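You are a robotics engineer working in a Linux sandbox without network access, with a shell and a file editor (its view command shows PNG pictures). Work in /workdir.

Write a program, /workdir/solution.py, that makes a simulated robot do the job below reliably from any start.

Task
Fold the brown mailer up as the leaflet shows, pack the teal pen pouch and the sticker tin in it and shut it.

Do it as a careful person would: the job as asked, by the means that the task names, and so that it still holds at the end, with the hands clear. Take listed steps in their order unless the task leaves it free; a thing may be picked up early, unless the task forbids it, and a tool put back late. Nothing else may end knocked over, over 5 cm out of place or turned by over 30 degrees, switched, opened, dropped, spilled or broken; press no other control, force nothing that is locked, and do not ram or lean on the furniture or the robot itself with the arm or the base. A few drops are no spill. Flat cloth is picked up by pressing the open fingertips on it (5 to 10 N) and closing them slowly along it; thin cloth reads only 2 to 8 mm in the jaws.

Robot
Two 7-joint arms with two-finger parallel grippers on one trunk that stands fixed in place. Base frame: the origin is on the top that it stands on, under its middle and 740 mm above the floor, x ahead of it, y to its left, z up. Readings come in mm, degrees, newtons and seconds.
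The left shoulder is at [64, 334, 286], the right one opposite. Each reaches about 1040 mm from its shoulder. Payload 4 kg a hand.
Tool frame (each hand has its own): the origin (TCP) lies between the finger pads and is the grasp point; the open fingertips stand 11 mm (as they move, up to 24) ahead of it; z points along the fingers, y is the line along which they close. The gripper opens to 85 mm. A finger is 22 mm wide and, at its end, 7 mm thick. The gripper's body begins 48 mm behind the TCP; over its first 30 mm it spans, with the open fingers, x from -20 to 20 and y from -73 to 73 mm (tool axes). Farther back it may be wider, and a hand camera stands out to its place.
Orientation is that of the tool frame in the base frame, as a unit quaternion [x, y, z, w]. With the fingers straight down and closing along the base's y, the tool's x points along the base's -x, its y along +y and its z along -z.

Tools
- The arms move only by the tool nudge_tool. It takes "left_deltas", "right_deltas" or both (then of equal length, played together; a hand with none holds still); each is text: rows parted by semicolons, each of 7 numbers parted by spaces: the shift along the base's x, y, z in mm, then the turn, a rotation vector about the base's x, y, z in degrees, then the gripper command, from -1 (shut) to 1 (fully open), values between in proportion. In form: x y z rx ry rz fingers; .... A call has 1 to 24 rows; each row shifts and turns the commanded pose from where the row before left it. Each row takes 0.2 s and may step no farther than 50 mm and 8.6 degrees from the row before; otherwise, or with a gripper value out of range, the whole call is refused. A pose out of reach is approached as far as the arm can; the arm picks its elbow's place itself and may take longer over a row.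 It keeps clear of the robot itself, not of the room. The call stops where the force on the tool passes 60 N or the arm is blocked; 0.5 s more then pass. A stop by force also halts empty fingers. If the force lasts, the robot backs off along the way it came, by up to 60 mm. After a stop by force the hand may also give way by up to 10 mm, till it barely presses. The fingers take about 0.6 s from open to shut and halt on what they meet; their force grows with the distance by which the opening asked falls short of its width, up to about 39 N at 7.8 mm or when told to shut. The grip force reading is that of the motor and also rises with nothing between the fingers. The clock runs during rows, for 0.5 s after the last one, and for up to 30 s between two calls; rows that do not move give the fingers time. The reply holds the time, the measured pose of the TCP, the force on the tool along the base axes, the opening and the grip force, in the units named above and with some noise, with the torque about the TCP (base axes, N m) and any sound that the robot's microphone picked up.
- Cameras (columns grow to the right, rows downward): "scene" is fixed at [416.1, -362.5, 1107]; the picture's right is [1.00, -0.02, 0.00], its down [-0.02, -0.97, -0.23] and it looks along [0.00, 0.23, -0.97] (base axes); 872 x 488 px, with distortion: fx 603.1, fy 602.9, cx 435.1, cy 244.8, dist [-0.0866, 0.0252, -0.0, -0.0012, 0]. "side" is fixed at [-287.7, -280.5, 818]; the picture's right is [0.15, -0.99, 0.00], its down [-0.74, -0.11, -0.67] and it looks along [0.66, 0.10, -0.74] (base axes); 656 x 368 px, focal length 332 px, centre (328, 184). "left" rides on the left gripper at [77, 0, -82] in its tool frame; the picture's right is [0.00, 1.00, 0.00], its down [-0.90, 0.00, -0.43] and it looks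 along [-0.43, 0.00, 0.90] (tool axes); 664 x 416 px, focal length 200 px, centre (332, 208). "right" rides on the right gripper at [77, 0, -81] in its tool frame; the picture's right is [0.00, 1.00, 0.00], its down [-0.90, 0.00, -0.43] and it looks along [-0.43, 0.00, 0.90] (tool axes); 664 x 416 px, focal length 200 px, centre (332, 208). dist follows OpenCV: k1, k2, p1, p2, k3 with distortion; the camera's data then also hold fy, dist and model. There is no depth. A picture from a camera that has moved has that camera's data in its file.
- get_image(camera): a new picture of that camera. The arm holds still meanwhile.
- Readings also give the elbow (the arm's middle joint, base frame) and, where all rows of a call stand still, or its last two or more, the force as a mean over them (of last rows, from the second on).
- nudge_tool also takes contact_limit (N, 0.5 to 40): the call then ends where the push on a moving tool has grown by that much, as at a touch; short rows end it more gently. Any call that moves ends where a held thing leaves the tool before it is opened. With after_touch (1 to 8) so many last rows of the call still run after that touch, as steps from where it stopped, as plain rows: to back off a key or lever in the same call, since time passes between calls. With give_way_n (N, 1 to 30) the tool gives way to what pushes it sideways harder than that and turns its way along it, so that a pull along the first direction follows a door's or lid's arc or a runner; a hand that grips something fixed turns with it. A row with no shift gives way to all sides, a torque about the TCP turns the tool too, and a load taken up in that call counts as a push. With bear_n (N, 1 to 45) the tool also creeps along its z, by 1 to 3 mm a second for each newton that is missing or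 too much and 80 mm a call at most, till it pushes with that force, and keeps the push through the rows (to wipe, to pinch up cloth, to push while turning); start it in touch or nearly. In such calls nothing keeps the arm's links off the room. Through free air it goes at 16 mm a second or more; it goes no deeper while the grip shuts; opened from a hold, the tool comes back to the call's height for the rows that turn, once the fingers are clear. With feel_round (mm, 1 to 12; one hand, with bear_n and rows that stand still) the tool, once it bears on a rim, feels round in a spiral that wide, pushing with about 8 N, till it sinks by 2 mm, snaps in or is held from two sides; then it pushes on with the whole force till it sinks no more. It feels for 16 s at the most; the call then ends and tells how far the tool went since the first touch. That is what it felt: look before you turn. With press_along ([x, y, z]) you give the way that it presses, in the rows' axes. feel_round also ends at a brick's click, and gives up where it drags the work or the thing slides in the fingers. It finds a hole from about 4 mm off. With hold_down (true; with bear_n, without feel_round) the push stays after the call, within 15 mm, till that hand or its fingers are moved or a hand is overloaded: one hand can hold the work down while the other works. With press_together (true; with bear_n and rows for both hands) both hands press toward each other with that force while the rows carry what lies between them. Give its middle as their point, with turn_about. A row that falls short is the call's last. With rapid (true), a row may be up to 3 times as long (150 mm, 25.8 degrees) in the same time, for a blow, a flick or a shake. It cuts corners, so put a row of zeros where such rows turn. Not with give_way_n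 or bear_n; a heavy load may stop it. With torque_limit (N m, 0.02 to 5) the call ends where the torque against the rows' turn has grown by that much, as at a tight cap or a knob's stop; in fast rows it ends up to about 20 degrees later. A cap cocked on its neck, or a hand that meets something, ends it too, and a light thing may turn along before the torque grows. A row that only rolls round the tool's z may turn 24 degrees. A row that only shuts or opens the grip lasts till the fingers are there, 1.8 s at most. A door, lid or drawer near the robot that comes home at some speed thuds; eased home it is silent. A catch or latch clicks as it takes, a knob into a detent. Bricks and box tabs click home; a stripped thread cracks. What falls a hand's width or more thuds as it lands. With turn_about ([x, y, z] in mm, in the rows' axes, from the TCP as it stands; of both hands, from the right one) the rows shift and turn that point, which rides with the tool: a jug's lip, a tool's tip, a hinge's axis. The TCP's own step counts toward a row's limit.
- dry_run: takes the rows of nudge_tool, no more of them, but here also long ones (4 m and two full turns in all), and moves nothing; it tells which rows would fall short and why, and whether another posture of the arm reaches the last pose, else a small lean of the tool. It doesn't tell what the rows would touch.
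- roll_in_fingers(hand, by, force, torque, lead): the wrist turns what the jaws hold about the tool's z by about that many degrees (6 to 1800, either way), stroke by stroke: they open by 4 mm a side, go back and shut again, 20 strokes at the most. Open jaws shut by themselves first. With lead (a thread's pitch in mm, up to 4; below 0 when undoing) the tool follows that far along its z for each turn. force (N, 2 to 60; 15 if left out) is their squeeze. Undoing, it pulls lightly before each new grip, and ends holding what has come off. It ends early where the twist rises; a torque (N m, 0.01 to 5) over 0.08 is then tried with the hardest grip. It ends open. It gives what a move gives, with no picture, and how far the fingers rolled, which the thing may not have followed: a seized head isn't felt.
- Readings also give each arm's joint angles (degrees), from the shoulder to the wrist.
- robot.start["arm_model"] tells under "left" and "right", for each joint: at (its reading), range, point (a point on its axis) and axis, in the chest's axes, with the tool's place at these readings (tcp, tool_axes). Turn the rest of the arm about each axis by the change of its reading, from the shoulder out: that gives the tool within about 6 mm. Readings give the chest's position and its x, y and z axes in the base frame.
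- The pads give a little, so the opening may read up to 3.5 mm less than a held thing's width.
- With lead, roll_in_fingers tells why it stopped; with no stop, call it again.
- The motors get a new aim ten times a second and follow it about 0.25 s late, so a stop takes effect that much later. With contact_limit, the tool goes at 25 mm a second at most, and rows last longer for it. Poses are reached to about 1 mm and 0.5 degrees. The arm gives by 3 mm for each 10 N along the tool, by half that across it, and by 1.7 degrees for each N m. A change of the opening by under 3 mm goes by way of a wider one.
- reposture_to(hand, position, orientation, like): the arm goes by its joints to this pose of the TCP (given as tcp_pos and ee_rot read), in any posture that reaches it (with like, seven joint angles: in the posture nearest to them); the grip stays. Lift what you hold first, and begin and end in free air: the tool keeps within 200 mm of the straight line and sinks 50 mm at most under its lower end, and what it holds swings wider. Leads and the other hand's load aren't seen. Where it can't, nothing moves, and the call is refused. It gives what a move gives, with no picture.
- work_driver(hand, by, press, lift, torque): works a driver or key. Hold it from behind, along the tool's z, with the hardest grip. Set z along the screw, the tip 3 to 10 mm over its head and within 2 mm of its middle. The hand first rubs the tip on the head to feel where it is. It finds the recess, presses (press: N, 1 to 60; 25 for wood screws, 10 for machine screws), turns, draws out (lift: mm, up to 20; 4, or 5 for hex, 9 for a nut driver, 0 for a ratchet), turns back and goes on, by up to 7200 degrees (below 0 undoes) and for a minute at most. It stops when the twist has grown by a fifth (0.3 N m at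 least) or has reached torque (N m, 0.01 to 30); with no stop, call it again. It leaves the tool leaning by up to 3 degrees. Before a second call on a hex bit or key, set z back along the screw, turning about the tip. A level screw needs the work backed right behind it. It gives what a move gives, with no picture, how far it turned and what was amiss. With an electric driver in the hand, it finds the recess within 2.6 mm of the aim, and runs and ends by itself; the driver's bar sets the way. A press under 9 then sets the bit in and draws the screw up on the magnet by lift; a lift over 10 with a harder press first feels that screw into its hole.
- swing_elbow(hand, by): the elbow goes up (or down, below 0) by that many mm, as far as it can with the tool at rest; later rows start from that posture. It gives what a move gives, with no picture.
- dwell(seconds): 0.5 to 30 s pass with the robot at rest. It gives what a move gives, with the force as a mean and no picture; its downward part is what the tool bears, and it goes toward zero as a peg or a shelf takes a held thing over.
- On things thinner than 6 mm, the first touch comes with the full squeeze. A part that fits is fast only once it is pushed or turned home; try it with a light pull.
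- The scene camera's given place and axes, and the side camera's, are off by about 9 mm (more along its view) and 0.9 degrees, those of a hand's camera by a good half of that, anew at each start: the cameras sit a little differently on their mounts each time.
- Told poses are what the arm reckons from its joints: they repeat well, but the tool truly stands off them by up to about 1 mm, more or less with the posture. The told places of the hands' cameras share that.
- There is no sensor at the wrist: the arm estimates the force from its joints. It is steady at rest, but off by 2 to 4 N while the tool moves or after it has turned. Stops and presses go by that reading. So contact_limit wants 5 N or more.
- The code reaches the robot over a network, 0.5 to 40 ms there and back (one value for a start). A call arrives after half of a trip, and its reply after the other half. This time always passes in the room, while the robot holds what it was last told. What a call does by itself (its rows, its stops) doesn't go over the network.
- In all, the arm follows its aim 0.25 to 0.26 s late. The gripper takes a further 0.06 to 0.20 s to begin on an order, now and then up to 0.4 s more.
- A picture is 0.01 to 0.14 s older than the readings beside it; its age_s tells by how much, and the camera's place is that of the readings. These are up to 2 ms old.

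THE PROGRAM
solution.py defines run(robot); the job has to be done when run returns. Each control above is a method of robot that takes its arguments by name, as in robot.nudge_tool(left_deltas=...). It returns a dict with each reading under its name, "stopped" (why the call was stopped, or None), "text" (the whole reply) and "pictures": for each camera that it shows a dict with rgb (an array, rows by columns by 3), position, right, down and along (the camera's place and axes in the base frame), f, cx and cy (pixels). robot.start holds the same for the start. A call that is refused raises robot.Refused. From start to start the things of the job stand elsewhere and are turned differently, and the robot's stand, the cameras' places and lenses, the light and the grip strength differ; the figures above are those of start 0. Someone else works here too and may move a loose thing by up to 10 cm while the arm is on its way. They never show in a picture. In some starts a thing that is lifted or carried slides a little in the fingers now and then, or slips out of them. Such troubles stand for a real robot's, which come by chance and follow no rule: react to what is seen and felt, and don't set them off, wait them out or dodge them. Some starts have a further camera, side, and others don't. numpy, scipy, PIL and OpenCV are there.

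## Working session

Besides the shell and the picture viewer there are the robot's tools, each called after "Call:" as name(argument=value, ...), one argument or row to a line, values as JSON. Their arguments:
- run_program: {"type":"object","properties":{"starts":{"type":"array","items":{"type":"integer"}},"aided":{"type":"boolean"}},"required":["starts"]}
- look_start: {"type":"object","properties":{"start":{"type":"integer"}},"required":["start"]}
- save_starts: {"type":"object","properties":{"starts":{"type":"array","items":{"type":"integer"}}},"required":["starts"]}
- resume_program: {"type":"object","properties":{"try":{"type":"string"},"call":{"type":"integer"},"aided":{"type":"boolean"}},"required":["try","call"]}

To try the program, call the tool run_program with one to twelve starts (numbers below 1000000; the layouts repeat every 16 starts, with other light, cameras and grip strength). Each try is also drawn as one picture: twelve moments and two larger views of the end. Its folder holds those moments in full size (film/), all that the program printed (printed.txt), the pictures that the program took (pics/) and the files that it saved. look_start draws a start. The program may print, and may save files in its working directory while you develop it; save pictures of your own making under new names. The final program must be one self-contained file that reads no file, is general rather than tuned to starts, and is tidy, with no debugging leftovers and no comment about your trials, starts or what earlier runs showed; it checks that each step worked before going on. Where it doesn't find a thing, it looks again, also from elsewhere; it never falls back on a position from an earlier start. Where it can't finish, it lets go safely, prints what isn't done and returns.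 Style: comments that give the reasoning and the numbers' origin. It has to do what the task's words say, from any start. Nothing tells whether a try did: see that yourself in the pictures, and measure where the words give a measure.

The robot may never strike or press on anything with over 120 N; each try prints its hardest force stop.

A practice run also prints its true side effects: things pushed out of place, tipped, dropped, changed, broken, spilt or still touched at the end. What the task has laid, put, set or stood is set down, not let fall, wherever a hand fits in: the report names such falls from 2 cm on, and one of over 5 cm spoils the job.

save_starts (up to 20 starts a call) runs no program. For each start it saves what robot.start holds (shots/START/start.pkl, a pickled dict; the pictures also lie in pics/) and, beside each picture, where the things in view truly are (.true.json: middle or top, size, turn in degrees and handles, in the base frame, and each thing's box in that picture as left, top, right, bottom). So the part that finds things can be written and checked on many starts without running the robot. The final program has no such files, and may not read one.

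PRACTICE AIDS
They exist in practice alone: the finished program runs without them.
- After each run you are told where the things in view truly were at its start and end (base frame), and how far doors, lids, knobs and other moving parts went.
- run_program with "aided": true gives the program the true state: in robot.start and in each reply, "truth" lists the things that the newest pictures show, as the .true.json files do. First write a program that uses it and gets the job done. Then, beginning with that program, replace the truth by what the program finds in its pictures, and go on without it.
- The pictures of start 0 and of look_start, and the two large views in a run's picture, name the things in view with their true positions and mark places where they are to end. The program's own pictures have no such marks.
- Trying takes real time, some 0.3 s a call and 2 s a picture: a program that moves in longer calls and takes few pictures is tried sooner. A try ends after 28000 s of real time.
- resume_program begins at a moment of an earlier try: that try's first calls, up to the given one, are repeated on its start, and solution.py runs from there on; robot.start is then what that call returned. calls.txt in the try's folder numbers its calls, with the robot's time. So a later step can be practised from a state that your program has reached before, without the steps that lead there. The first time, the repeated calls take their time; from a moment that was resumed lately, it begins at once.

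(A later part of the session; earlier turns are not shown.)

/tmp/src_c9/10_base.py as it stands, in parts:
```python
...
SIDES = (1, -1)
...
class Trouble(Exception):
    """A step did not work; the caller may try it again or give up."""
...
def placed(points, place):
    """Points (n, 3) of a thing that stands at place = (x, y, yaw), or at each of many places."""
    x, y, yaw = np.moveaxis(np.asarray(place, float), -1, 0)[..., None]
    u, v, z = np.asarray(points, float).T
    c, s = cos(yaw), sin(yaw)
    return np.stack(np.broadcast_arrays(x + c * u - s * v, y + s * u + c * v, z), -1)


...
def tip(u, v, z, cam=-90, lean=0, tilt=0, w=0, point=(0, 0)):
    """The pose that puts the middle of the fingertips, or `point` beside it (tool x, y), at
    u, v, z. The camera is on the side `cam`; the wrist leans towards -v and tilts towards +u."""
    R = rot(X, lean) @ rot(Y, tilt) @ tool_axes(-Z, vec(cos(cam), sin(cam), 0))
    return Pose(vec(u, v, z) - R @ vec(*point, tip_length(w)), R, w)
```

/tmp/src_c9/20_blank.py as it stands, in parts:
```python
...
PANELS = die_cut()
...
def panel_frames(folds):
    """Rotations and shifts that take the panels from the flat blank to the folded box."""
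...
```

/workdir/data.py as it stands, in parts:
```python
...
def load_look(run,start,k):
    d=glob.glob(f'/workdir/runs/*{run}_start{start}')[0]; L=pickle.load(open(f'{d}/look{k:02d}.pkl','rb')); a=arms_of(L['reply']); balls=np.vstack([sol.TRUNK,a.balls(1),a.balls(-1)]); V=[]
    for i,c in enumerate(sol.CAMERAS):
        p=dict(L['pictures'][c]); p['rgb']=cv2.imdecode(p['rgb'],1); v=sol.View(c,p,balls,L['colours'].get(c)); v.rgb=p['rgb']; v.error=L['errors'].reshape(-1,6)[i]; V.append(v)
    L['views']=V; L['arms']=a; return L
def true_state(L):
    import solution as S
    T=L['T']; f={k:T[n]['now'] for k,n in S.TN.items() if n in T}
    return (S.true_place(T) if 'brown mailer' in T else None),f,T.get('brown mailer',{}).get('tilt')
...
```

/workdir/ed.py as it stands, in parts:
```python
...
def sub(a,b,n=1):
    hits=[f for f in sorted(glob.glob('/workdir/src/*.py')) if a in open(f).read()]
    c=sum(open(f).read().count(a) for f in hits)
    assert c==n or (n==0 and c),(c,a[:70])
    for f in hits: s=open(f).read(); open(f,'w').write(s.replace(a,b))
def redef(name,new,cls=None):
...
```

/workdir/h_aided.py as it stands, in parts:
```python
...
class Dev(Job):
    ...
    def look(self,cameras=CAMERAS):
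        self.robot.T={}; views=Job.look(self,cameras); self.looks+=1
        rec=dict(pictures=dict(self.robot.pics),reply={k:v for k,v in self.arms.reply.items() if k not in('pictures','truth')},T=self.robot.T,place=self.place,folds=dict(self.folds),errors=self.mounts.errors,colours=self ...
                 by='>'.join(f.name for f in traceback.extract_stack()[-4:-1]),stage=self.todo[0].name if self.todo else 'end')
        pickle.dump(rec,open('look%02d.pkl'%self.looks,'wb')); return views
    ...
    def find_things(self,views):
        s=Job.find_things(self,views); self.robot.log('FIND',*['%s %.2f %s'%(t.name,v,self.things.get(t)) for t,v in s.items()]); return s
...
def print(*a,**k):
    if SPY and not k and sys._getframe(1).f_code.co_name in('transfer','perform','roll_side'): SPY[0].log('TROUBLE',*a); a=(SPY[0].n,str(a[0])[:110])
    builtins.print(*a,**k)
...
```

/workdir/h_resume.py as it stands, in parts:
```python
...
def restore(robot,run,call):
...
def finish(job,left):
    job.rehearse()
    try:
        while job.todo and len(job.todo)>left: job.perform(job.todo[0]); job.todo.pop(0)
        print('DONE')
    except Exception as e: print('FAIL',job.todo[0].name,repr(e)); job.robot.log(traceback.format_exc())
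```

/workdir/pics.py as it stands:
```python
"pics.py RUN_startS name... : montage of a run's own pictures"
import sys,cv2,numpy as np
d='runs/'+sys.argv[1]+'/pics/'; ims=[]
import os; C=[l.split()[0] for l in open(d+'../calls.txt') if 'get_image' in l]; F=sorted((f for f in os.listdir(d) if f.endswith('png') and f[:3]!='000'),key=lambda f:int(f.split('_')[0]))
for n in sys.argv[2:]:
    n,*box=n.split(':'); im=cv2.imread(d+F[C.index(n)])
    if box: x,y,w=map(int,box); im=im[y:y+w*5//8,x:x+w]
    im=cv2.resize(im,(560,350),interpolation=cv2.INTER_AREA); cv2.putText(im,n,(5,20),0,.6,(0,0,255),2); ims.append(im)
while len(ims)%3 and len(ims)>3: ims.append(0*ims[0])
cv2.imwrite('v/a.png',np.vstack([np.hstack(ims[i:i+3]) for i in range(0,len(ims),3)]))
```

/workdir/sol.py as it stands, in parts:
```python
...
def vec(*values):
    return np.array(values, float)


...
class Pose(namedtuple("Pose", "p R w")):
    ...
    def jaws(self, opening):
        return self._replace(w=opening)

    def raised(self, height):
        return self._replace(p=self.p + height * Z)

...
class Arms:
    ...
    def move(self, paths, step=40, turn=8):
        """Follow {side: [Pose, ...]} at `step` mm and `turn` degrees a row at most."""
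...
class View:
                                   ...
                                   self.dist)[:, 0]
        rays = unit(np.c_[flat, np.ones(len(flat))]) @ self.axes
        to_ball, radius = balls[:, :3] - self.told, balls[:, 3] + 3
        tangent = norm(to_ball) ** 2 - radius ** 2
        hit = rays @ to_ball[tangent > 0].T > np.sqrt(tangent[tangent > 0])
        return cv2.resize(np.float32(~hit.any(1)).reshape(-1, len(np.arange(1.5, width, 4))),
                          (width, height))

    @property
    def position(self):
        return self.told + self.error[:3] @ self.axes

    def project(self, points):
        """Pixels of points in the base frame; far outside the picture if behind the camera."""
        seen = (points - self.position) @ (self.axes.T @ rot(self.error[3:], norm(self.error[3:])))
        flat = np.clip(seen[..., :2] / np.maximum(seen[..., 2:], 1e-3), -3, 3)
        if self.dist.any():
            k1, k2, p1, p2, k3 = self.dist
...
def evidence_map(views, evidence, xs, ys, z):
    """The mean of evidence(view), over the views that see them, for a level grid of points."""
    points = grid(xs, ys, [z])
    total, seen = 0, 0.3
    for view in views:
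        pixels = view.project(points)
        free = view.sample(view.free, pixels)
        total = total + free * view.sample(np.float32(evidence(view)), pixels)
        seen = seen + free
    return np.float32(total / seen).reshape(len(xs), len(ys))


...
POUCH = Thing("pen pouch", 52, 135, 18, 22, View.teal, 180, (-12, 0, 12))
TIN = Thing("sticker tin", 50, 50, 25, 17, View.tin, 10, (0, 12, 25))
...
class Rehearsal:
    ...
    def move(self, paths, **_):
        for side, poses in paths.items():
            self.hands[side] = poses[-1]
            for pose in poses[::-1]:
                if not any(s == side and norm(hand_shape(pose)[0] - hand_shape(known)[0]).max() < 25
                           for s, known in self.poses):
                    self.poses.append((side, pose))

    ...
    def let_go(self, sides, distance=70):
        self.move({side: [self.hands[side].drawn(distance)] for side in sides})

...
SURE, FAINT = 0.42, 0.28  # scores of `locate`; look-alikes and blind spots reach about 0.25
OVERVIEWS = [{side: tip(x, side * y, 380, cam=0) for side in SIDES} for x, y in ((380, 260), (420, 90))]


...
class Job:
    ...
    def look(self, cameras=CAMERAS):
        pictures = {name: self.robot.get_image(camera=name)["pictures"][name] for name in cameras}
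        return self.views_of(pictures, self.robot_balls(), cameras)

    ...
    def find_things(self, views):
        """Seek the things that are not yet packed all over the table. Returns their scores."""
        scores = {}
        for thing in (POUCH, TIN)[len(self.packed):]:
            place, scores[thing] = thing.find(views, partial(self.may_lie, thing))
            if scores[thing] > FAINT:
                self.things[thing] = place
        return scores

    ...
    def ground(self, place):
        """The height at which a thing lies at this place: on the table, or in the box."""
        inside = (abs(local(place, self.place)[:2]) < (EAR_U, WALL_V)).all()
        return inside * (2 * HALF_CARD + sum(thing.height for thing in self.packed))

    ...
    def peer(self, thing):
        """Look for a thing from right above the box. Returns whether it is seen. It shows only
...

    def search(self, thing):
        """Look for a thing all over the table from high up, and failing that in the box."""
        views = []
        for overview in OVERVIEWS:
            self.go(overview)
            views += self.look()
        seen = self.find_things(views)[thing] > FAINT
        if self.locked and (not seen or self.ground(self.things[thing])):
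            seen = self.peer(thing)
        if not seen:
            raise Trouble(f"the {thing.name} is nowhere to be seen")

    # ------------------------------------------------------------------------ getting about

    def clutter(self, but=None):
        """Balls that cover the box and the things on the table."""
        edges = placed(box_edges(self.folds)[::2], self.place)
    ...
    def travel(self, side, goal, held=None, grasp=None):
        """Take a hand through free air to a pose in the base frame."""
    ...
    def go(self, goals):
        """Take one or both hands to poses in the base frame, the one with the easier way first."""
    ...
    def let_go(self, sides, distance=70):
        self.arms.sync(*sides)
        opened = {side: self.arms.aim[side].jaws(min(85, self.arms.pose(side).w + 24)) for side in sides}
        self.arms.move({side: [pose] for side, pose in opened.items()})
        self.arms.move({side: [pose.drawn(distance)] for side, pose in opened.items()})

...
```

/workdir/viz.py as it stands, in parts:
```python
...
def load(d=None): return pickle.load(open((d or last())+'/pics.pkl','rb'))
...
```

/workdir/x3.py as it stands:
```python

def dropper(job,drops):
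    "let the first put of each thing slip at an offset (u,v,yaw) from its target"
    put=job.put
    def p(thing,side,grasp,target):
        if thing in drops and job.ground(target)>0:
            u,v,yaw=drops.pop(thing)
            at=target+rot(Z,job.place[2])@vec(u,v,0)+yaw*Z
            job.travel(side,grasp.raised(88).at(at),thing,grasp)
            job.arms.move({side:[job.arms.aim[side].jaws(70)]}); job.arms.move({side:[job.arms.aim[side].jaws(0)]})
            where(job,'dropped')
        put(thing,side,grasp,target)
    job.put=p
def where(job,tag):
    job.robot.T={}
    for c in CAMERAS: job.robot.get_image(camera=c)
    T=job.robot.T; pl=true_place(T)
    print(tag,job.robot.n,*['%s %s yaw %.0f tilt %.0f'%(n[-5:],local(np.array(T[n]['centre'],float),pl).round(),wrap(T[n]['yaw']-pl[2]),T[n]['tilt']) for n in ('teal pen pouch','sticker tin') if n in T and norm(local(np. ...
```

View /workdir/v/a.png

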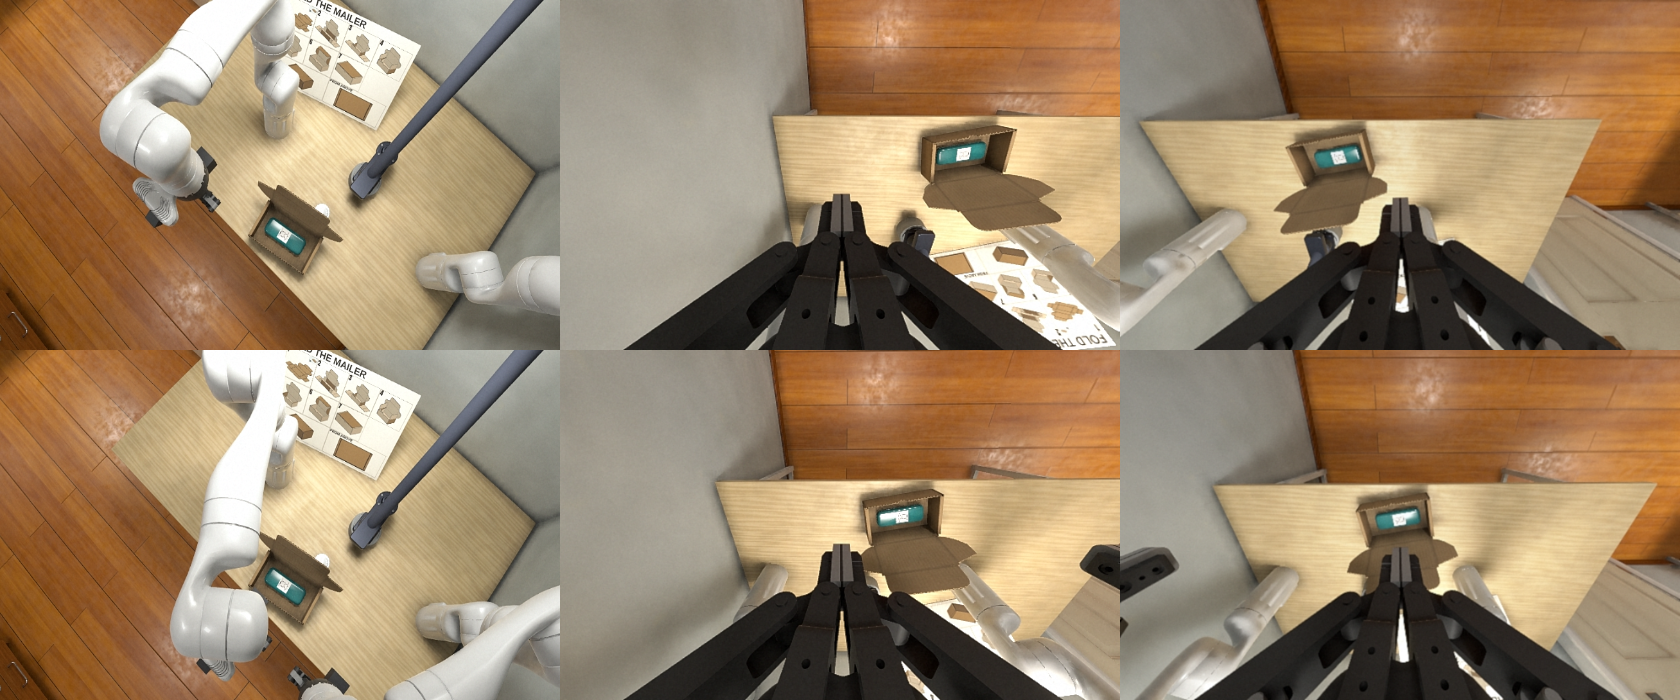

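```bash
cd /workdir && sed -n 1,50p src/20_blank.py && grep -n "def tip" -A14 src/10_base.py && python3 - <<'E'
from ed import *
sub('''OVERVIEWS = [{side: tip(x, side * y, 380, cam=0) for side in SIDES} for x, y in ((380, 260), (420, 90))]
''','''# Poses from which the hands overlook the table: from its sides, its middle and behind the lid.
OVERVIEWS = [{side: tip(x, side * y, 380, cam=-side * cam) for side in SIDES}
             for x, y, cam in ((380, 260, 0), (420, 90, 0), (240, 140, 135))]
''')
redef('search','''
    def search(self, thing):
        """Look for a thing all over the table from high up, and failing that in the box."""
        views = []
        for overview in OVERVIEWS:
            self.go(overview)
            views += self.look()
            score = self.find_things(views)[thing]
            if score > SURE:
                break
        seen = score > FAINT
        if self.locked and (not seen or self.ground(self.things[thing])):
            seen = self.peer(thing)
        if not seen:
            raise Trouble(f"the {thing.name} is nowhere to be seen")
''',cls='Job')
sub('''        scores = {}
        for thing in (POUCH, TIN)[len(self.packed):]:''','''        for view in views:
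            view.leave_out_walls(self.place, self.folds)
        scores = {}
        for thing in (POUCH, TIN)[len(self.packed):]:''')
sub('''    @property
    def position(self):''','''    def leave_out_walls(self, place, folds):
        """Count the pixels behind the box's standing panels as hidden too."""
        for panel, R, t in zip(PANELS.values(), *panel_frames(folds)):
            if abs(R[2, 2]) < 0.8:
                corners = placed(panel.outline @ R.T[:2] + t, place)
                cv2.fillPoly(self.free, [np.int32(self.project(corners))], 0)

    @property
    def position(self):''')
E
cat > y3.py <<'E'
def run(robot):
    job=restore(robot,'073_start603',436); job.let_go([1]); job.search(TIN)
    finish(job,3); where(job,'end')
E
./mk h_aided.py h_resume.py x3.py y3.py; ls runs/073_start603/state*; W=130 ./lg 073 603 428 440
```

```text
# ---------------------------------------------------------------------------- the mailer

# The die cut, measured on the flat blank. Creases lie in the middle of the 3 mm card.
HALF_CARD = 1.5
WALL_V, EAR_U, SIDE_U, WING_U = 56.6, 95, 98.3, 87  # creases, from the middle of the floor
WALL, LID = 62.9, 108.8  # height of a wall, depth of the lid
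RIM_V = WALL_V + WALL
EAR_END, SIDE_END = 146, 230

Panel = namedtuple("Panel", "parent outward crease outline")


def die_cut():
    """The panels by name, parents first. Outlines run along the cut edges and the creases."""
    def both_halves(half):
        return [(-u, v) for u, v in half[::-1]] + half

    notch = [(10 * sin(a), -RIM_V + 10 * cos(a)) for a in (15, 50, 90)]
    ear = [(EAR_U, 59.5), (EAR_END, 59.5), (EAR_END, 102), (120, 115.5), (EAR_U, 117.5)]
    wing = [(WING_U, 122), (104, 127), (120, 138), (133, 154), (141, 172), (141, 207),
            (WING_U, 225)]
    inner = [(168.1, 54), (SIDE_END, 51), (SIDE_END, 38), (232, 37), (232, 22), (SIDE_END, 21)]
    tuck_v = RIM_V + LID
    panels = {
        # The floor's angle is to the table: the lid's weight can tip it up about its back edge.
        "floor": Panel(None, -Y, -WALL_V, both_halves([(SIDE_U, -WALL_V), (SIDE_U, WALL_V)])),
        "front": Panel("floor", -Y, WALL_V,
                       both_halves(notch + [(EAR_U, -RIM_V), (EAR_U, -WALL_V)])),
        "back": Panel("floor", Y, WALL_V, both_halves([(EAR_U, WALL_V), (EAR_U, RIM_V)])),
        "lid": Panel("back", Y, RIM_V, both_halves([(WING_U, RIM_V), (WING_U, tuck_v)])),
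        "tuck": Panel("lid", Y, tuck_v,
                      both_halves([(83, tuck_v), (83, 266), (80, 276), (73, 283), (63, 286)])),
    }
    for s in SIDES:
        for name, parent, crease, outline in (
                ("front ear", "front", EAR_U, [(u, -v) for u, v in ear]),
                ("back ear", "back", EAR_U, ear),
                ("wing", "lid", WING_U, wing),
                ("outer", "floor", SIDE_U, [(SIDE_U, -58), (161.3, -58), (161.3, 58), (SIDE_U, 58)]),
                ("top", ("outer", s), 161.3, [(161.3, -58), (168.1, -58), (168.1, 58), (161.3, 58)]),
                ("inner", ("top", s), 168.1, inner + [(u, -v) for u, v in inner[::-1]])):
            panels[name, s] = Panel(parent, s * X, crease, [(s * u, v) for u, v in outline])
    return panels


PANELS = die_cut()
NAMES = list(PANELS)
FLAT = dict.fromkeys(NAMES, 0.0)


101:def tip_length(opening):
102-    """Fingertips ahead of the TCP: they swing on 57 mm links, from 24 shut to 11 open."""
103-    return np.sqrt(57.15 ** 2 - (opening / 2 - 5.5) ** 2) - 32.9
104-
105-
106-class Pose(namedtuple("Pose", "p R w")):
107-    """A hand's TCP, orientation and opening."""
108-
109-    def jaws(self, opening):
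110-        return self._replace(w=opening)
111-
112-    def raised(self, height):
113-        return self._replace(p=self.p + height * Z)
114-
115-    def drawn(self, distance):
--
127:def tip(u, v, z, cam=-90, lean=0, tilt=0, w=0, point=(0, 0)):
128-    """The pose that puts the middle of the fingertips, or `point` beside it (tool x, y), at
129-    u, v, z. The camera is on the side `cam`; the wrist leans towards -v and tilts towards +u."""
130-    R = rot(X, lean) @ rot(Y, tilt) @ tool_axes(-Z, vec(cos(cam), sin(cam), 0))
131-    return Pose(vec(u, v, z) - R @ vec(*point, tip_length(w)), R, w)
132-
133-
runs/073_start603/state270.pkl
runs/073_start603/state366.pkl
runs/073_start603/state462.pkl
runs/073_start603/state495.pkl
428 668s transfer>pick l*[315 -10 5] F[2 2 -4] w50 r[-140 -10 130] F[-3 2 0] w0
429 669s transfer>pick l*[315 -10 20] F[2 2 -6] w50 r[-140 -10 130] F[-3 2 0] w0
430 673s travel>go_to l*[60 125 219] F[2 2 -6] w50 r[-140 -10 130] F[-2 2 0] w0
431 674s transfer>p l*[60 124 224] F[1 2 -7] w70 r[-140 -10 130] F[-2 2 0] w0 | heard: thud
432 676s transfer>p l*[60 125 216] F[1 3 -7] w0 r[-140 -10 130] F[-2 2 0] w0
436 680s travel>go_to l*[1 -22 90] F[1 3 -6] w0 r[-140 -10 130] F[-2 2 0] w0
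TROUBLE sticker tin: it slipped out of the fingers
437 681s transfer>let_go l*[1 -22 90] F[3 3 -6] w24 r[-140 -10 130] F[-2 2 -0] w0
438 682s transfer>let_go l*[1 -37 159] F[0 3 -7] w24 r[-140 -10 130] F[-2 2 0] w0
SIGHT 34 sticker tin False expected [252. 232.   0.] seen [252. 232.   0.] true ([164.0, -43.0, 9.0], -176.0, 0)
440 686s travel>go_to l[1 -37 158] F[3 2 -6] w24 r*[-191 -48 380] F[-1 1 0] w0
```

```bash
cd /workdir && cat > y3.py <<'E'
def run(robot):
    job=restore(robot,'073_start603',462); where(job,'start'); job.search(TIN)
    finish(job,3); where(job,'end')
E
./mk h_aided.py h_resume.py x3.py y3.py; python3 - <<'E'
from data import *
L=load_look('073',603,35); v=L['views'][1]; a=v.free.sum(); v.leave_out_walls(L['place'],L['folds']); print(a,v.free.sum())
E
```

```text
211600.0 201252.56
```

Call:
resume_program(
  try="073_start603",
  call=462,
  aided=true,
)

```text
start 603: the program ran to its end; ended at 822 s after 44 calls; force stops 0; side effects: order tin was dropped, not set down; picture: runs/074_start603/film.png
truly, at the start (base frame, mm): brown mailer middle [254.0, -154.0, 2.0], turned 115.0 degrees; teal pen pouch middle [228.0, -517.0, 11.0], turned -48.0 degrees; brown mailer inside top [250.0, -155.0, 3.0], turned 115.0 degrees; sticker tin middle [145.0, 171.0, 9.0], turned 133.0 degrees; brown mailer front wall middle [333.0, -117.0, 2.0], turned to 0.0 degrees (shut 90.0, open 0.0); brown mailer right front ear middle [282.0, -8.0, 2.0], turned to -0.0 degrees (shut 90.0, open 0.0); brown mailer left front ear middle [382.0, -226.0, 2.0], turned to -0.0 degrees (shut 90.0, open 0.0); brown mailer left inner wall middle [337.0, -334.0, 2.0], turned to 0.0 degrees (shut 90.0, open 0.0); brown mailer left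 wall top middle [323.0, -303.0, 2.0], turned to 0.0 degrees (shut 90.0, open 0.0)
truly, at the end (base frame, mm): brown mailer middle [113.0, -37.0, 58.0], turned -58.0 degrees; teal pen pouch middle [334.0, -311.0, 11.0], turned -128.0 degrees; brown mailer inside top [115.0, -36.0, 54.0], turned -58.0 degrees; sticker tin middle [90.0, 97.0, 9.0], turned 149.0 degrees; brown mailer right wall top middle [217.0, -85.0, 64.0], turned to 92.7 degrees (shut 90.0, open 0.0); brown mailer tuck flap middle [282.0, 68.0, 21.0], turned to 42.9 degrees (shut 90.0, open 0.0); brown mailer front wall middle [135.0, -23.0, 119.0], turned to 85.8 degrees (shut 90.0, open 0.0); brown mailer right outer wall middle [192.0, -104.0, 61.0], turned to 89.5 degrees (shut 90.0, open 0.0); brown mailer right inner wall middle [188.0, -98.0, 61.0], turned to 86.6 degrees (shut 90.0, open 0.0); brown mailer right lid wing middle [276.0, -65.0, 2.0], turned to 1.2 degrees (shut 90.0, open 0.0)
truly, parts that move: brown mailer front wall turns from 90 (shut) to 0 (open) degrees: 0 at the start, 0 to 89.9 on the way, 85.8 at the end; brown mailer right front ear turns from 90 (shut) to 0 (open) degrees: -0 at the start, -0 to 89.5 on the way, 89.5 at the end; brown mailer left front ear turns from 90 (shut) to 0 (open) degrees: -0 at the start, -0 to 89.5 on the way, 89.5 at the end; brown mailer left inner wall turns from 90 (shut) to 0 (open) degrees: 0 at the start, 0 to 86.3 on the way, 86.3 at the end; brown mailer left wall top turns from 90 (shut) to 0 (open) degrees: 0 at the start, 0 to 93.5 on the way, 93.1 at the end; brown mailer right wall top turns from 90 (shut) to 0 (open) degrees: 92.9 at the start, 92.7 to 92.9 on the way, 92.7 at the end; brown mailer right lid wing turns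 from 90 (shut) to 0 (open) degrees: 0.1 at the start, -0.6 to 1.2 on the way, 1.2 at the end; brown mailer right outer wall turns from 90 (shut) to 0 (open) degrees: 89.6 at the start, 89.5 to 89.6 on the way, 89.5 at the end
start 465 r tin [-132.    6.    9.] yaw -143 tilt 0
475 pack the sticker tin: the box does not look as it should
482 pack the sticker tin: the box does not look as it should
489 pack the sticker tin: the box does not look as it should
496 pack the sticker tin: the box does not look as it should
503 pack the sticker tin: the box does not look as it should
FAIL pack the sticker tin Trouble('could not pack the sticker tin')
end 506 r tin [-132.    6.    9.] yaw -143 tilt 0
```

```bash
cd /workdir && cat > y3.py <<'E'
def run(robot):
    job=restore(robot,'068_start603',270)
    put=job.put; drops={TIN:(60,125,0,215)}
    def p(thing,side,grasp,target):
        if thing in drops and job.ground(target)>0:
            u,v,yaw,h=drops.pop(thing)
            at=placed([vec(u,v,0)],job.place)[0]+(target[2]+(90+yaw-180 if thing is POUCH else 0))*Z
            print('drop at',at)
            job.travel(side,grasp.raised(h).at(at),thing,grasp)
            job.arms.move({side:[job.arms.aim[side].jaws(70)]}); job.arms.move({side:[job.arms.aim[side].jaws(0)]})
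            where(job,'dropped')
        put(thing,side,grasp,target)
    job.put=p
    finish(job,3); where(job,'end')
E
./mk h_aided.py h_resume.py x3.py y3.py
```

```text
(no output)
```

Call:
resume_program(
  try="068_start603",
  call=270,
  aided=true,
)

```text
start 603: the program ran to its end; ended at 673 s after 120 calls; force stops 0; side effects: order tin was dropped, not set down; sticker tin was let fall 20 cm into its place; picture: runs/075_start603/film.png
truly, at the start (base frame, mm): brown mailer middle [254.0, -154.0, 2.0], turned 115.0 degrees; teal pen pouch middle [228.0, -517.0, 11.0], turned -48.0 degrees; brown mailer inside top [250.0, -155.0, 3.0], turned 115.0 degrees; sticker tin middle [145.0, 171.0, 9.0], turned 133.0 degrees; brown mailer front wall middle [333.0, -117.0, 2.0], turned to 0.0 degrees (shut 90.0, open 0.0); brown mailer right front ear middle [282.0, -8.0, 2.0], turned to -0.0 degrees (shut 90.0, open 0.0); brown mailer left front ear middle [382.0, -226.0, 2.0], turned to -0.0 degrees (shut 90.0, open 0.0); brown mailer left inner wall middle [337.0, -334.0, 2.0], turned to 0.0 degrees (shut 90.0, open 0.0); brown mailer left wall top middle [323.0, -303.0, 2.0], turned to 0.0 degrees (shut 90.0, open 0.0)
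truly, at the end (base frame, mm): brown mailer middle [353.0, -168.0, 2.0], turned 69.0 degrees; teal pen pouch middle [349.0, -166.0, 14.0], turned 159.0 degrees; brown mailer inside top [349.0, -166.0, 3.0], turned 69.0 degrees; sticker tin middle [165.0, -124.0, 9.0], turned -122.0 degrees; brown mailer tuck flap middle [372.0, -175.0, 174.0], turned to -0.7 degrees (shut 90.0, open 0.0); brown mailer right lid wing middle [364.0, -54.0, 108.0], turned to -1.1 degrees (shut 90.0, open 0.0); brown mailer lid middle [325.0, -157.0, 108.0], turned to 43.1 degrees (shut 90.0, open 0.0); brown mailer right wall top middle [387.0, -79.0, 64.0], turned to 91.2 degrees (shut 90.0, open 0.0); brown mailer left lid wing middle [286.0, -260.0, 108.0], turned to -1.1 degrees (shut 90.0, open 0.0); brown mailer right inner wall middle [385.0, -82.0, 33.0], turned to 88.2 degrees (shut 90.0, open 0.0); brown mailer right outer wall middle [388.0, -76.0, 33.0], turned to 89.5 degrees (shut 90.0, open 0.0); brown mailer front wall middle [408.0, -189.0, 33.0], turned to 84.3 degrees (shut 90.0, open 0.0); brown mailer left wall top middle [319.0, -257.0, 65.0], turned to 91.0 degrees (shut 90.0, open 0.0); brown mailer back wall middle [297.0, -146.0, 33.0], turned to 84.3 degrees (shut 90.0, open 0.0); brown mailer left front ear middle [351.0, -269.0, 34.0], turned to 89.4 degrees (shut 90.0, open 0.0); brown mailer left inner wall middle [320.0, -253.0, 33.0], turned to 88.4 degrees (shut 90.0, open 0.0)
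truly, parts that move: brown mailer front wall turns from 90 (shut) to 0 (open) degrees: 0 at the start, 0 to 89.4 on the way, 84.3 at the end; brown mailer right front ear turns from 90 (shut) to 0 (open) degrees: -0 at the start, -0 to 89.4 on the way, 89.4 at the end; brown mailer left front ear turns from 90 (shut) to 0 (open) degrees: -0 at the start, -0 to 89.5 on the way, 89.4 at the end; brown mailer left inner wall turns from 90 (shut) to 0 (open) degrees: 0 at the start, 0 to 88.4 on the way, 88.4 at the end; brown mailer left wall top turns from 90 (shut) to 0 (open) degrees: 0 at the start, 0 to 93.5 on the way, 91 at the end; brown mailer right wall top turns from 90 (shut) to 0 (open) degrees: 92.9 at the start, 91.2 to 92.9 on the way, 91.2 at the end; brown mailer right lid wing turns from 90 (shut) to 0 (open) degrees: 0.1 at the start, -4.3 to 0.1 on the way, -1.1 at the end; brown mailer right outer wall turns from 90 (shut) to 0 (open) degrees: 89.6 at the start, 89.5 to 89.6 on the way, 89.5 at the end
280 pen pouch: it has been moved
drop at [ 176.2 -105.2  100. ]
dropped 347 pouch [-1.  3. 14.] yaw 89 tilt 0 r tin [ 43. 139.   9.] yaw 138 tilt 0
348 sticker tin: it slipped out of the fingers
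359 pack the sticker tin: the box does not look as it should
366 pack the sticker tin: the box does not look as it should
373 pack the sticker tin: the box does not look as it should
380 pack the sticker tin: the box does not look as it should
387 pack the sticker tin: the box does not look as it should
FAIL pack the sticker tin Trouble('could not pack the sticker tin')
end 390 pouch [ 0.  4. 14.] yaw 90 tilt 0 r tin [-26. 191.   9.] yaw 169 tilt 0
```

```bash
cd /workdir && W=150 ./lg 075 603 336 362; sed -n 1,140p src/50_plan.py
```

```text
337 554s transfer>pick l*[335 107 38] F[2 -1 -4] w74 r[-141 -9 129] F[-1 3 2] w0
339 556s transfer>pick l*[336 108 13] F[1 -0 -2] w74 r[-141 -9 129] F[-1 3 2] w0
340 558s transfer>pick l*[338 107 8] F[1 2 -2] w50 r[-141 -9 129] F[-1 3 2] w0
341 558s transfer>pick l*[338 107 23] F[1 0 -5] w50 r[-141 -9 129] F[-1 3 2] w0
342 564s travel>go_to l*[60 125 222] F[2 2 -5] w50 r[-141 -9 129] F[-1 3 2] w0
343 565s transfer>p l*[60 123 227] F[1 1 -4] w71 r[-141 -9 129] F[-1 3 2] w0 | heard: thud
344 566s transfer>p l*[60 126 219] F[1 1 -4] w0 r[-141 -9 129] F[-1 3 2] w0
348 570s travel>go_to l*[-0 -22 94] F[4 -0 -3] w0 r[-141 -9 129] F[-1 4 3] w0
TROUBLE sticker tin: it slipped out of the fingers
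349 571s transfer>let_go l*[0 -21 94] F[2 1 -4] w24 r[-141 -9 129] F[-1 4 3] w0
350 572s transfer>let_go l*[-1 -51 156] F[0 2 -6] w24 r[-141 -9 129] F[-1 4 3] w0
SIGHT 19 sticker tin False expected [146. 174.  -3.] seen [146. 174.  -3.] true ([165.0, -124.0, 9.0], -122.0, 0)
352 576s travel>go_to l[-0 -51 156] F[0 2 -5] w24 r*[-128 -48 381] F[-2 3 1] w0
353 581s travel>go_to l*[384 -139 380] F[1 2 -8] w0 r[-128 -48 381] F[-1 2 0] w0
FIND sticker tin 0.45 [ 162. -124.    2.]
SIGHT 20 sticker tin None expected [146. 174.  -3.] seen [ 162. -124.    2.] true ([165.0, -124.0, 9.0], -122.0, 0)
LOOK 21 [ 310 -143  100] moved 0 err [-43.   25.5  30.9] lid=43(0)
TROUBLE pack the sticker tin: the box does not look as it should
360 592s release>let_go l*[384 -139 380] F[1 3 -6] w24 r*[-128 -48 381] F[-1 2 0] w24
361 592s release>let_go l*[383 -139 450] F[3 2 -6] w24 r*[-128 -49 451] F[-1 3 2] w24
362 596s travel>go_to l[384 -139 450] F[2 1 -6] w24 r*[-128 -48 380] F[-2 2 1] w0
# ---------------------------------------------------------------------------- planning

def least_gap(centres, radii, balls):
    """The least distance from the balls (..., n) to the balls (x, y, z, radius)."""
    gaps = norm(centres[..., None, :] - balls[:, :3]) - balls[:, 3]
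    return (gaps.min(-1, initial=np.inf) - radii).min(-1)


def thinned(points):
    """The outermost point in each cell of a coarse grid."""
    points = points[np.argsort(-norm(points[:, :2]))]
    cells = np.c_[points[:, :2] // 25, np.digitize(points[:, 2], (4, 40))]
    return points[np.unique(cells, axis=0, return_index=True)[1]]


def arm_line(side, centres):
    """Points along the links of an arm whose hand has these ball centres."""
    wrist = centres[..., -1, :]
    elbow = upright_elbow(side, wrist)
    return np.concatenate([centres[..., -5:-1, :], np.linspace(wrist, elbow, 5, axis=-2),
                           np.linspace(elbow, SHOULDER[side], 6, axis=-2)], -2)


def crossing(poses, places):
    """The cost of the two arms coming near each other, with their hands at {side: pose}."""
    left, right = (arm_line(side, placed(hand_shape(poses[side])[0], places)) for side in SIDES)
    distance = norm(left[:, :, None] - right[:, None])
    distance[:, :5, :5] = np.inf  # the hands' own gap doesn't depend on the place
    return squeeze(distance.min((1, 2)) - 105, 30)


def arm_balls(side, pose):
    """Balls that cover an arm with its hand at `pose` and its elbow up."""
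    centres, radii = hand_shape(pose)
    links = arm_line(side, centres)[4:]
    return np.vstack([np.c_[centres, radii], np.c_[links, np.full(len(links), 55)]])


class Room:
    """What stays put: the table, the walls, the leaflet and the robot's trunk."""

    def __init__(self, views):
        self.edges = find_table(views)
        self.leaflet, _ = find_leaflet(views, self.on_table)

    def on_table(self, points):
        """How far inside the table's edges points are."""
        return np.min([limit - points[..., :2] @ outward for outward, limit, _ in self.edges], 0)

    def wall_gap(self, points):
        return np.min([limit + (0 if wall else 1000) - points[..., :2] @ outward
                       for outward, limit, wall in self.edges], 0)

    def gap(self, points):
        """How far points are from anything that stays put, the table top apart."""
        near = local(points, self.leaflet)
        stand = norm(np.maximum(abs(near - LEAFLET_HALF * Z) - LEAFLET_HALF, 0))
        face = (LEAFLET_FRONT + LEAFLET_SLOPE * near[..., 2] - near[..., 1]) * 0.89
        z = points[..., 2]
        trunk = norm(points[..., :2]) - np.where(z < 200, 47, 25)
        columns = [norm(points[..., :2] - SHOULDER[side][:2]) - 47 for side in SIDES]
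        robot = np.min([trunk, *columns], 0) + 1000 * (z < 4)  # flat card slides under its feet
        return np.min([self.wall_gap(points), np.maximum(stand, face) - 5, robot], 0)

    def strain(self, side, centres, radii):
        """How near an arm is to its limits or to the room (see `squeeze`), for hands given by
        their balls (..., n). The joints' limits are those of the arm model: the elbow keeps
        the wrist 243 from the shoulder, the wrist bends by 117 and rolls by 175. A straight
        wrist is avoided too, since the elbow swings out wide there."""
        wrist = centres[..., -1, :]
        fingers = unit(centres[..., -2, :] - wrist)
        camera = unit(centres[..., 8, :] - centres[..., 9, :])
        elbow = upright_elbow(side, wrist)
        forearm = unit(wrist - elbow)
        along = (forearm * fingers).sum(-1)
        bend = atan2(norm(np.cross(forearm, fingers)), along)
        outward = forearm - along[..., None] * fingers
        roll = atan2(norm(np.cross(outward, camera)), (outward * camera).sum(-1))
        reach = norm(wrist - SHOULDER[side])
        links = np.linspace(SHOULDER[side][:2], wrist[..., :2], 10)  # as seen from above
        return (squeeze(reach - 245, 60) + squeeze(730 - reach, 50) + squeeze(117 - bend, 10)
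                + squeeze(bend, 20) + squeeze(170 - roll, 30) + squeeze(norm(links).min(0) - 80, 30)
                + squeeze(norm(links - SHOULDER[-side][:2]).min(0) - 130, 120)
                + squeeze((self.gap(centres) - radii).min(-1), 30)
                + squeeze(self.wall_gap(elbow) - 70, 90))

    def strain_at(self, side, pose, places):
        """`strain` for a pose in the frame of a thing, for each of the thing's places."""
        centres, radii = hand_shape(pose)
        return self.strain(side, placed(centres, places), radii)

    def misfit(self, card, places):
        """The cost of places for the box: `card` must be clear of the room, and the middle
        line of the floor, on which the hands press, well on the table."""
        middle = placed([(-90, 0, 0), (90, 0, 0)], places)
        return (squeeze(self.gap(placed(card, places)).min(-1), 20)
                + squeeze(self.on_table(middle).min(-1) - 20, 40))

    def slide_path(self, card, start, goal):
        """Places, about 8 mm apart, along which the box can slide from start to goal: straight,
        or by way of the best of many places in between."""
        scale = vec(1, 1, 3)  # a degree moves the blank's rim by about 3 mm
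        goal = np.r_[goal[:2], start[2] + wrap(goal[2] - start[2])]
        offsets = np.arange(-160, 161, 40)
        vias = (start + goal) / 2 + grid(offsets, offsets, np.arange(-60, 61, 15))
        parts = np.linspace(0, 1, 11)[1:, None, None]
        ways = np.concatenate([start + parts * (vias - start), vias + parts * (goal - vias)])
        cost = (squeeze(self.gap(placed(card, ways)).min(-1), 15)
                + squeeze(self.on_table(placed([card.mean(0)], ways))[..., 0] - 20, 30)).sum(0)
        via = vias[np.argmin(cost + (norm((vias - start) * scale) + norm((goal - vias) * scale)) / 200)]
        return np.array([start] + [a + part * (b - a) for a, b in ((start, via), (via, goal))
                                   for part in span(0, 1, 8 / (norm((b - a) * scale) + 1))])

    def route(self, side, start, goal, others, load=None):
        """Cost and poses of a way through free air from start to goal, clear of the balls `others`.
        Ways over several heights and with several detours are compared. A `load` (balls in
        the tool frame) is also kept low and over the table, in case it slips."""
        def swing(z):
            return rot(np.cross(-Z, z), atan2(norm(z[:2]), -z[2]))

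        def yaw(pose):
            """Counted so that the camera never turns past its own shoulder, the last joint's stop."""
            heading = atan2(*(pose.drawn(HAND).p - SHOULDER[side])[1::-1])
            return heading + wrap(atan2(*(pose.R[:, 0] @ swing(pose.R[:, 2]))[1::-1]) - heading)

        first, last = yaw(start), yaw(goal)
        turning = abs(last - first) + 60 * norm(goal.R[:, 2] - start.R[:, 2])
        parts = span(0, 1, 1 / max(6, turning / 7.5, norm(goal.p - start.p) / 36))
        turns = [swing((1 - k) * start.R[:, 2] + k * goal.R[:, 2]) @ rot(Z, first + k * (last - first))
                 @ tool_axes(-Z, X) for k in parts]
        opening = start.w if load is not None else min(start.w, goal.w)

        def line(pose, a, b):
            return [pose._replace(p=a + k * (b - a)) for k in span(0, 1, 36 / (norm(b - a) + 1))]

        def way(height, detour):
            a, b = (pose.raised(max(0, height - pose.p[2])).p for pose in (start, goal))
            across = [Pose(a + k * (b - a) + aside, R, opening)
                      for k, aside, R in zip(parts, detour, turns)]
            aside = detour[-1]
```

View /workdir/runs/075_start603/film.png

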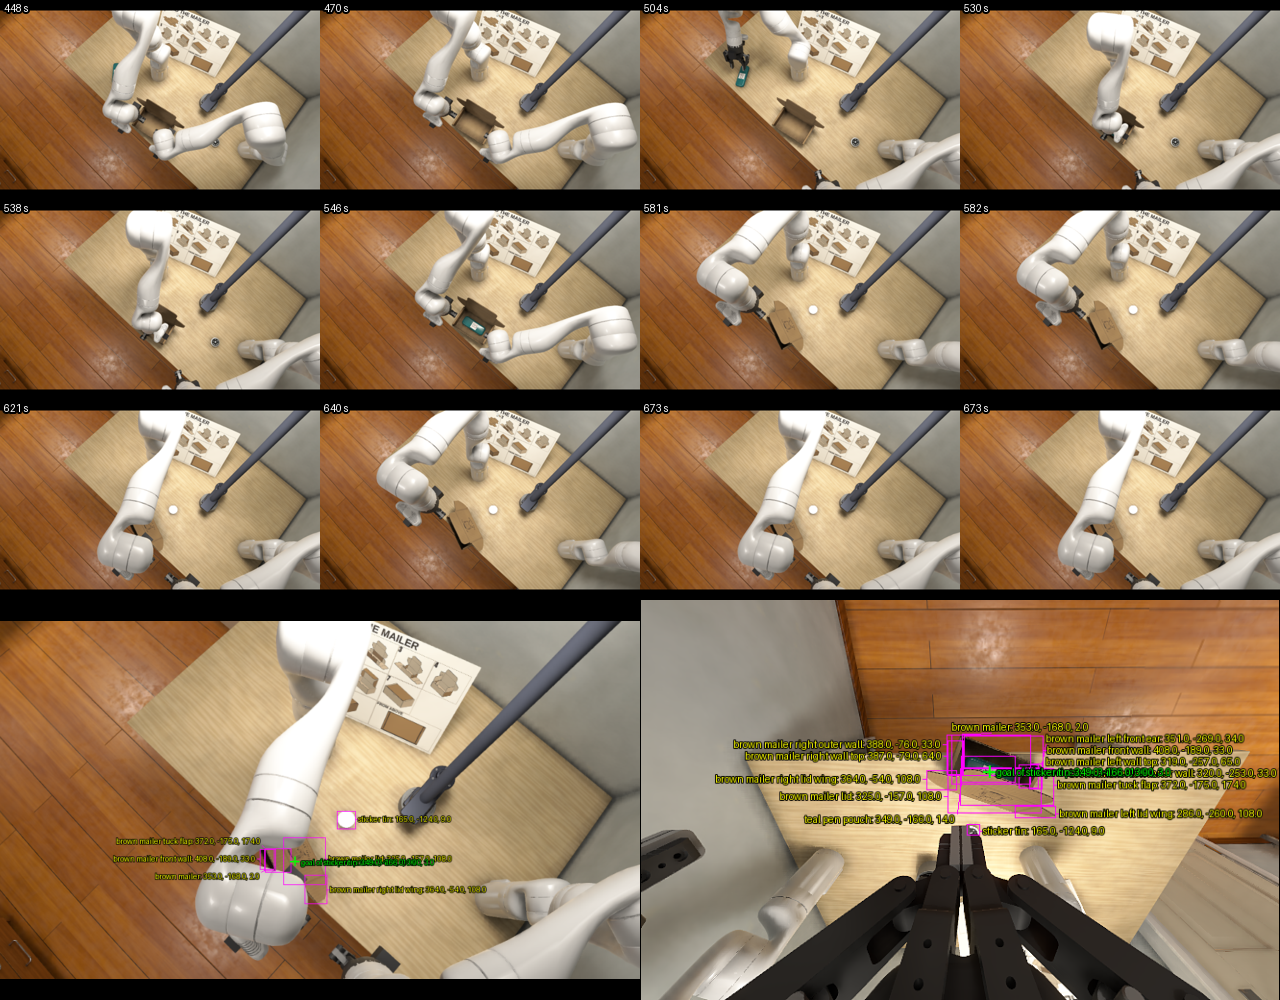

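```bash
cd /workdir && python3 pics.py 075_start603 345 346 347 351 354 356; grep -E "^(342|348|350|352|353) " runs/075_start603/joints.txt; sed -n 140,175p src/50_plan.py
```

```text
342 go_to 185.0 -103.8 241.3 0.973 0.084 -0.212 0.02 141.2 147.1 656.1 67.8 28.1 14.6 87.8 -29.6 78.0 -54.5 345.4 -279.6 153.1 0.995 0.086 -0.044 0.006 158.1 -278.9 692.0 30.7 14.9 25.0 123.8 -7.5 48.0 9.1
348 go_to 341.2 -137.2 115.5 0.972 0.086 -0.216 0.018 258.0 64.1 544.3 54.3 51.9 14.8 67.7 -32.0 79.8 -42.6 345.3 -279.6 153.1 0.995 0.086 -0.044 0.006 158.1 -278.9 692.0 30.7 14.9 25.0 123.8 -7.5 48.0 9.1
350 let_go 369.8 -132.5 177.4 0.972 0.086 -0.216 0.018 266.9 80.0 554.0 51.5 50.3 15.1 58.6 -30.4 89.9 -45.3 345.3 -279.6 153.1 0.995 0.086 -0.044 0.006 158.1 -278.9 692.0 30.7 14.9 25.0 123.8 -7.5 48.0 9.1
352 go_to 370.0 -132.2 177.4 0.972 0.087 -0.217 0.018 267.2 79.8 553.0 51.4 50.3 15.1 58.5 -30.4 90.0 -45.3 379.7 -260.1 404.7 1.0 -0.001 0.0 0.0 73.1 -328.0 705.9 34.6 1.2 23.4 87.5 -0.5 91.4 -11.4
353 go_to 380.2 259.8 403.7 1.0 -0.001 -0.002 0.0 73.8 327.2 706.1 37.2 1.4 26.2 87.5 -0.7 91.5 -11.0 379.7 -260.1 404.6 1.0 -0.001 0.0 0.0 73.1 -328.0 705.9 34.6 1.2 23.4 87.5 -0.5 91.4 -11.4
            aside = detour[-1]
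            return (line(start, start.p, a) + line(start, a, a + aside) + across
                    + line(goal, b + aside, b) + line(goal, b, goal.p))

        def length(poses):
            return norm(np.diff([pose.p for pose in [start] + poses], axis=0)).sum() / 400

        # Detours are bulges and side steps to six sides, and the swing around the arm's column.
        detours = [np.outer(shape, far * vec(cos(a), sin(a), 0))
                   for shape in (sin(180 * parts), parts ** 0)
                   for far, a in [(0, 0), *grid((70, 170), range(0, 360, 60))]]
        a, b = (complex(*(pose.p - SHOULDER[side])[:2]) for pose in (start, goal))
        for wider in (1, 1.3):
            arc = a ** (1 - parts) * b ** parts * wider ** sin(180 * parts) - (a + parts * (b - a))
            detours.append(np.c_[arc.real, arc.imag, 0 * parts])
        best = np.inf, None
        for poses in sorted((way(height, detour) for height in (0, 90, 130, 180, 240, 300, 360)
                             for detour in detours), key=length):
            if length(poses) >= best[0]:
                break
            centres, radii = map(np.array, zip(*map(hand_shape, poses)))
            cost = self.strain(side, centres, radii) + 3 * squeeze(least_gap(centres, radii, others), 15)
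            cost += squeeze(least_gap(arm_line(side, centres)[:, 5:], 45, others), 15)
            if load is not None:
                carried = np.array([pose.p + load[:, :3] @ pose.R.T for pose in poses])
                cost += squeeze(least_gap(carried, load[:, 3], others) + 10, 15)
                cost += squeeze((self.gap(carried) - load[:, 3]).min(1), 20)
                cost += np.minimum(squeeze(self.on_table(carried).min(1) - 20, 40), 1)
            best = min(best, (length(poses) + cost.sum(), poses), key=lambda found: found[0])
        return best


class Rehearsal:
    """Stands in for the Job while a stage is run dry, and notes the room that it takes."""

    def __init__(self, stage, side, folds):Traceback (most recent call last):
  File "/workdir/pics.py", line 6, in <module>
    n,*box=n.split(':'); im=cv2.imread(d+F[C.index(n)])
                                         ~^^^^^^^^^^^^
IndexError: list index out of range
```

View /workdir/v/a.png

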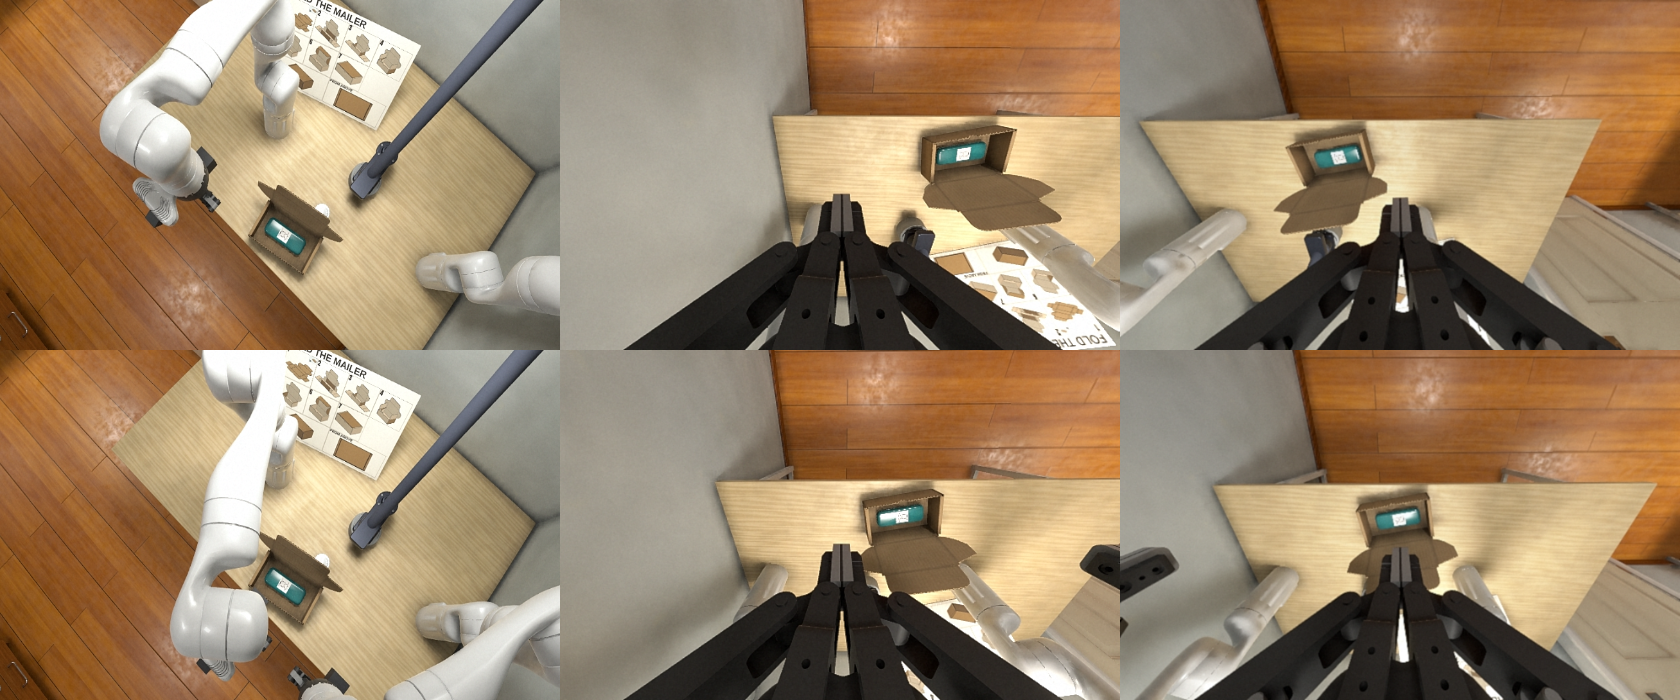

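```bash
cd /workdir && python3 - <<'E'
from data import *
import os
for k in (18,19,20):
    L=pickle.load(open('runs/075_start603/look%02d.pkl'%k,'rb')); p,f,t=true_state(L); print(k,L['n'],p,f.get('lid'),list(L['T'])[:4])
F=sorted((f for f in os.listdir('runs/075_start603/pics') if f.endswith('png') and f[:3]!='000'),key=lambda f:int(f.split('_')[0]))
C=[l.split()[0] for l in open('runs/075_start603/calls.txt') if 'get_image' in l and int(l.split()[0])>270]
ims=[cv2.resize(cv2.imread('runs/075_start603/pics/'+F[C.index(n)]),(560,350)) for n in ('345','346','351')]
cv2.imwrite('v/a.png',np.hstack(ims))
E
```

```text
18 338 [ 309.3 -142.8   99.8] -1.6 ['brown mailer', 'teal pen pouch', 'inside', 'sticker tin']
19 351 [ 353.  -168.    69.1] 47.8 ['brown mailer', 'teal pen pouch', 'inside', 'sticker tin']
20 356 [ 352.8 -168.    69.1] 43.1 ['brown mailer', 'teal pen pouch', 'inside', 'sticker tin']
```

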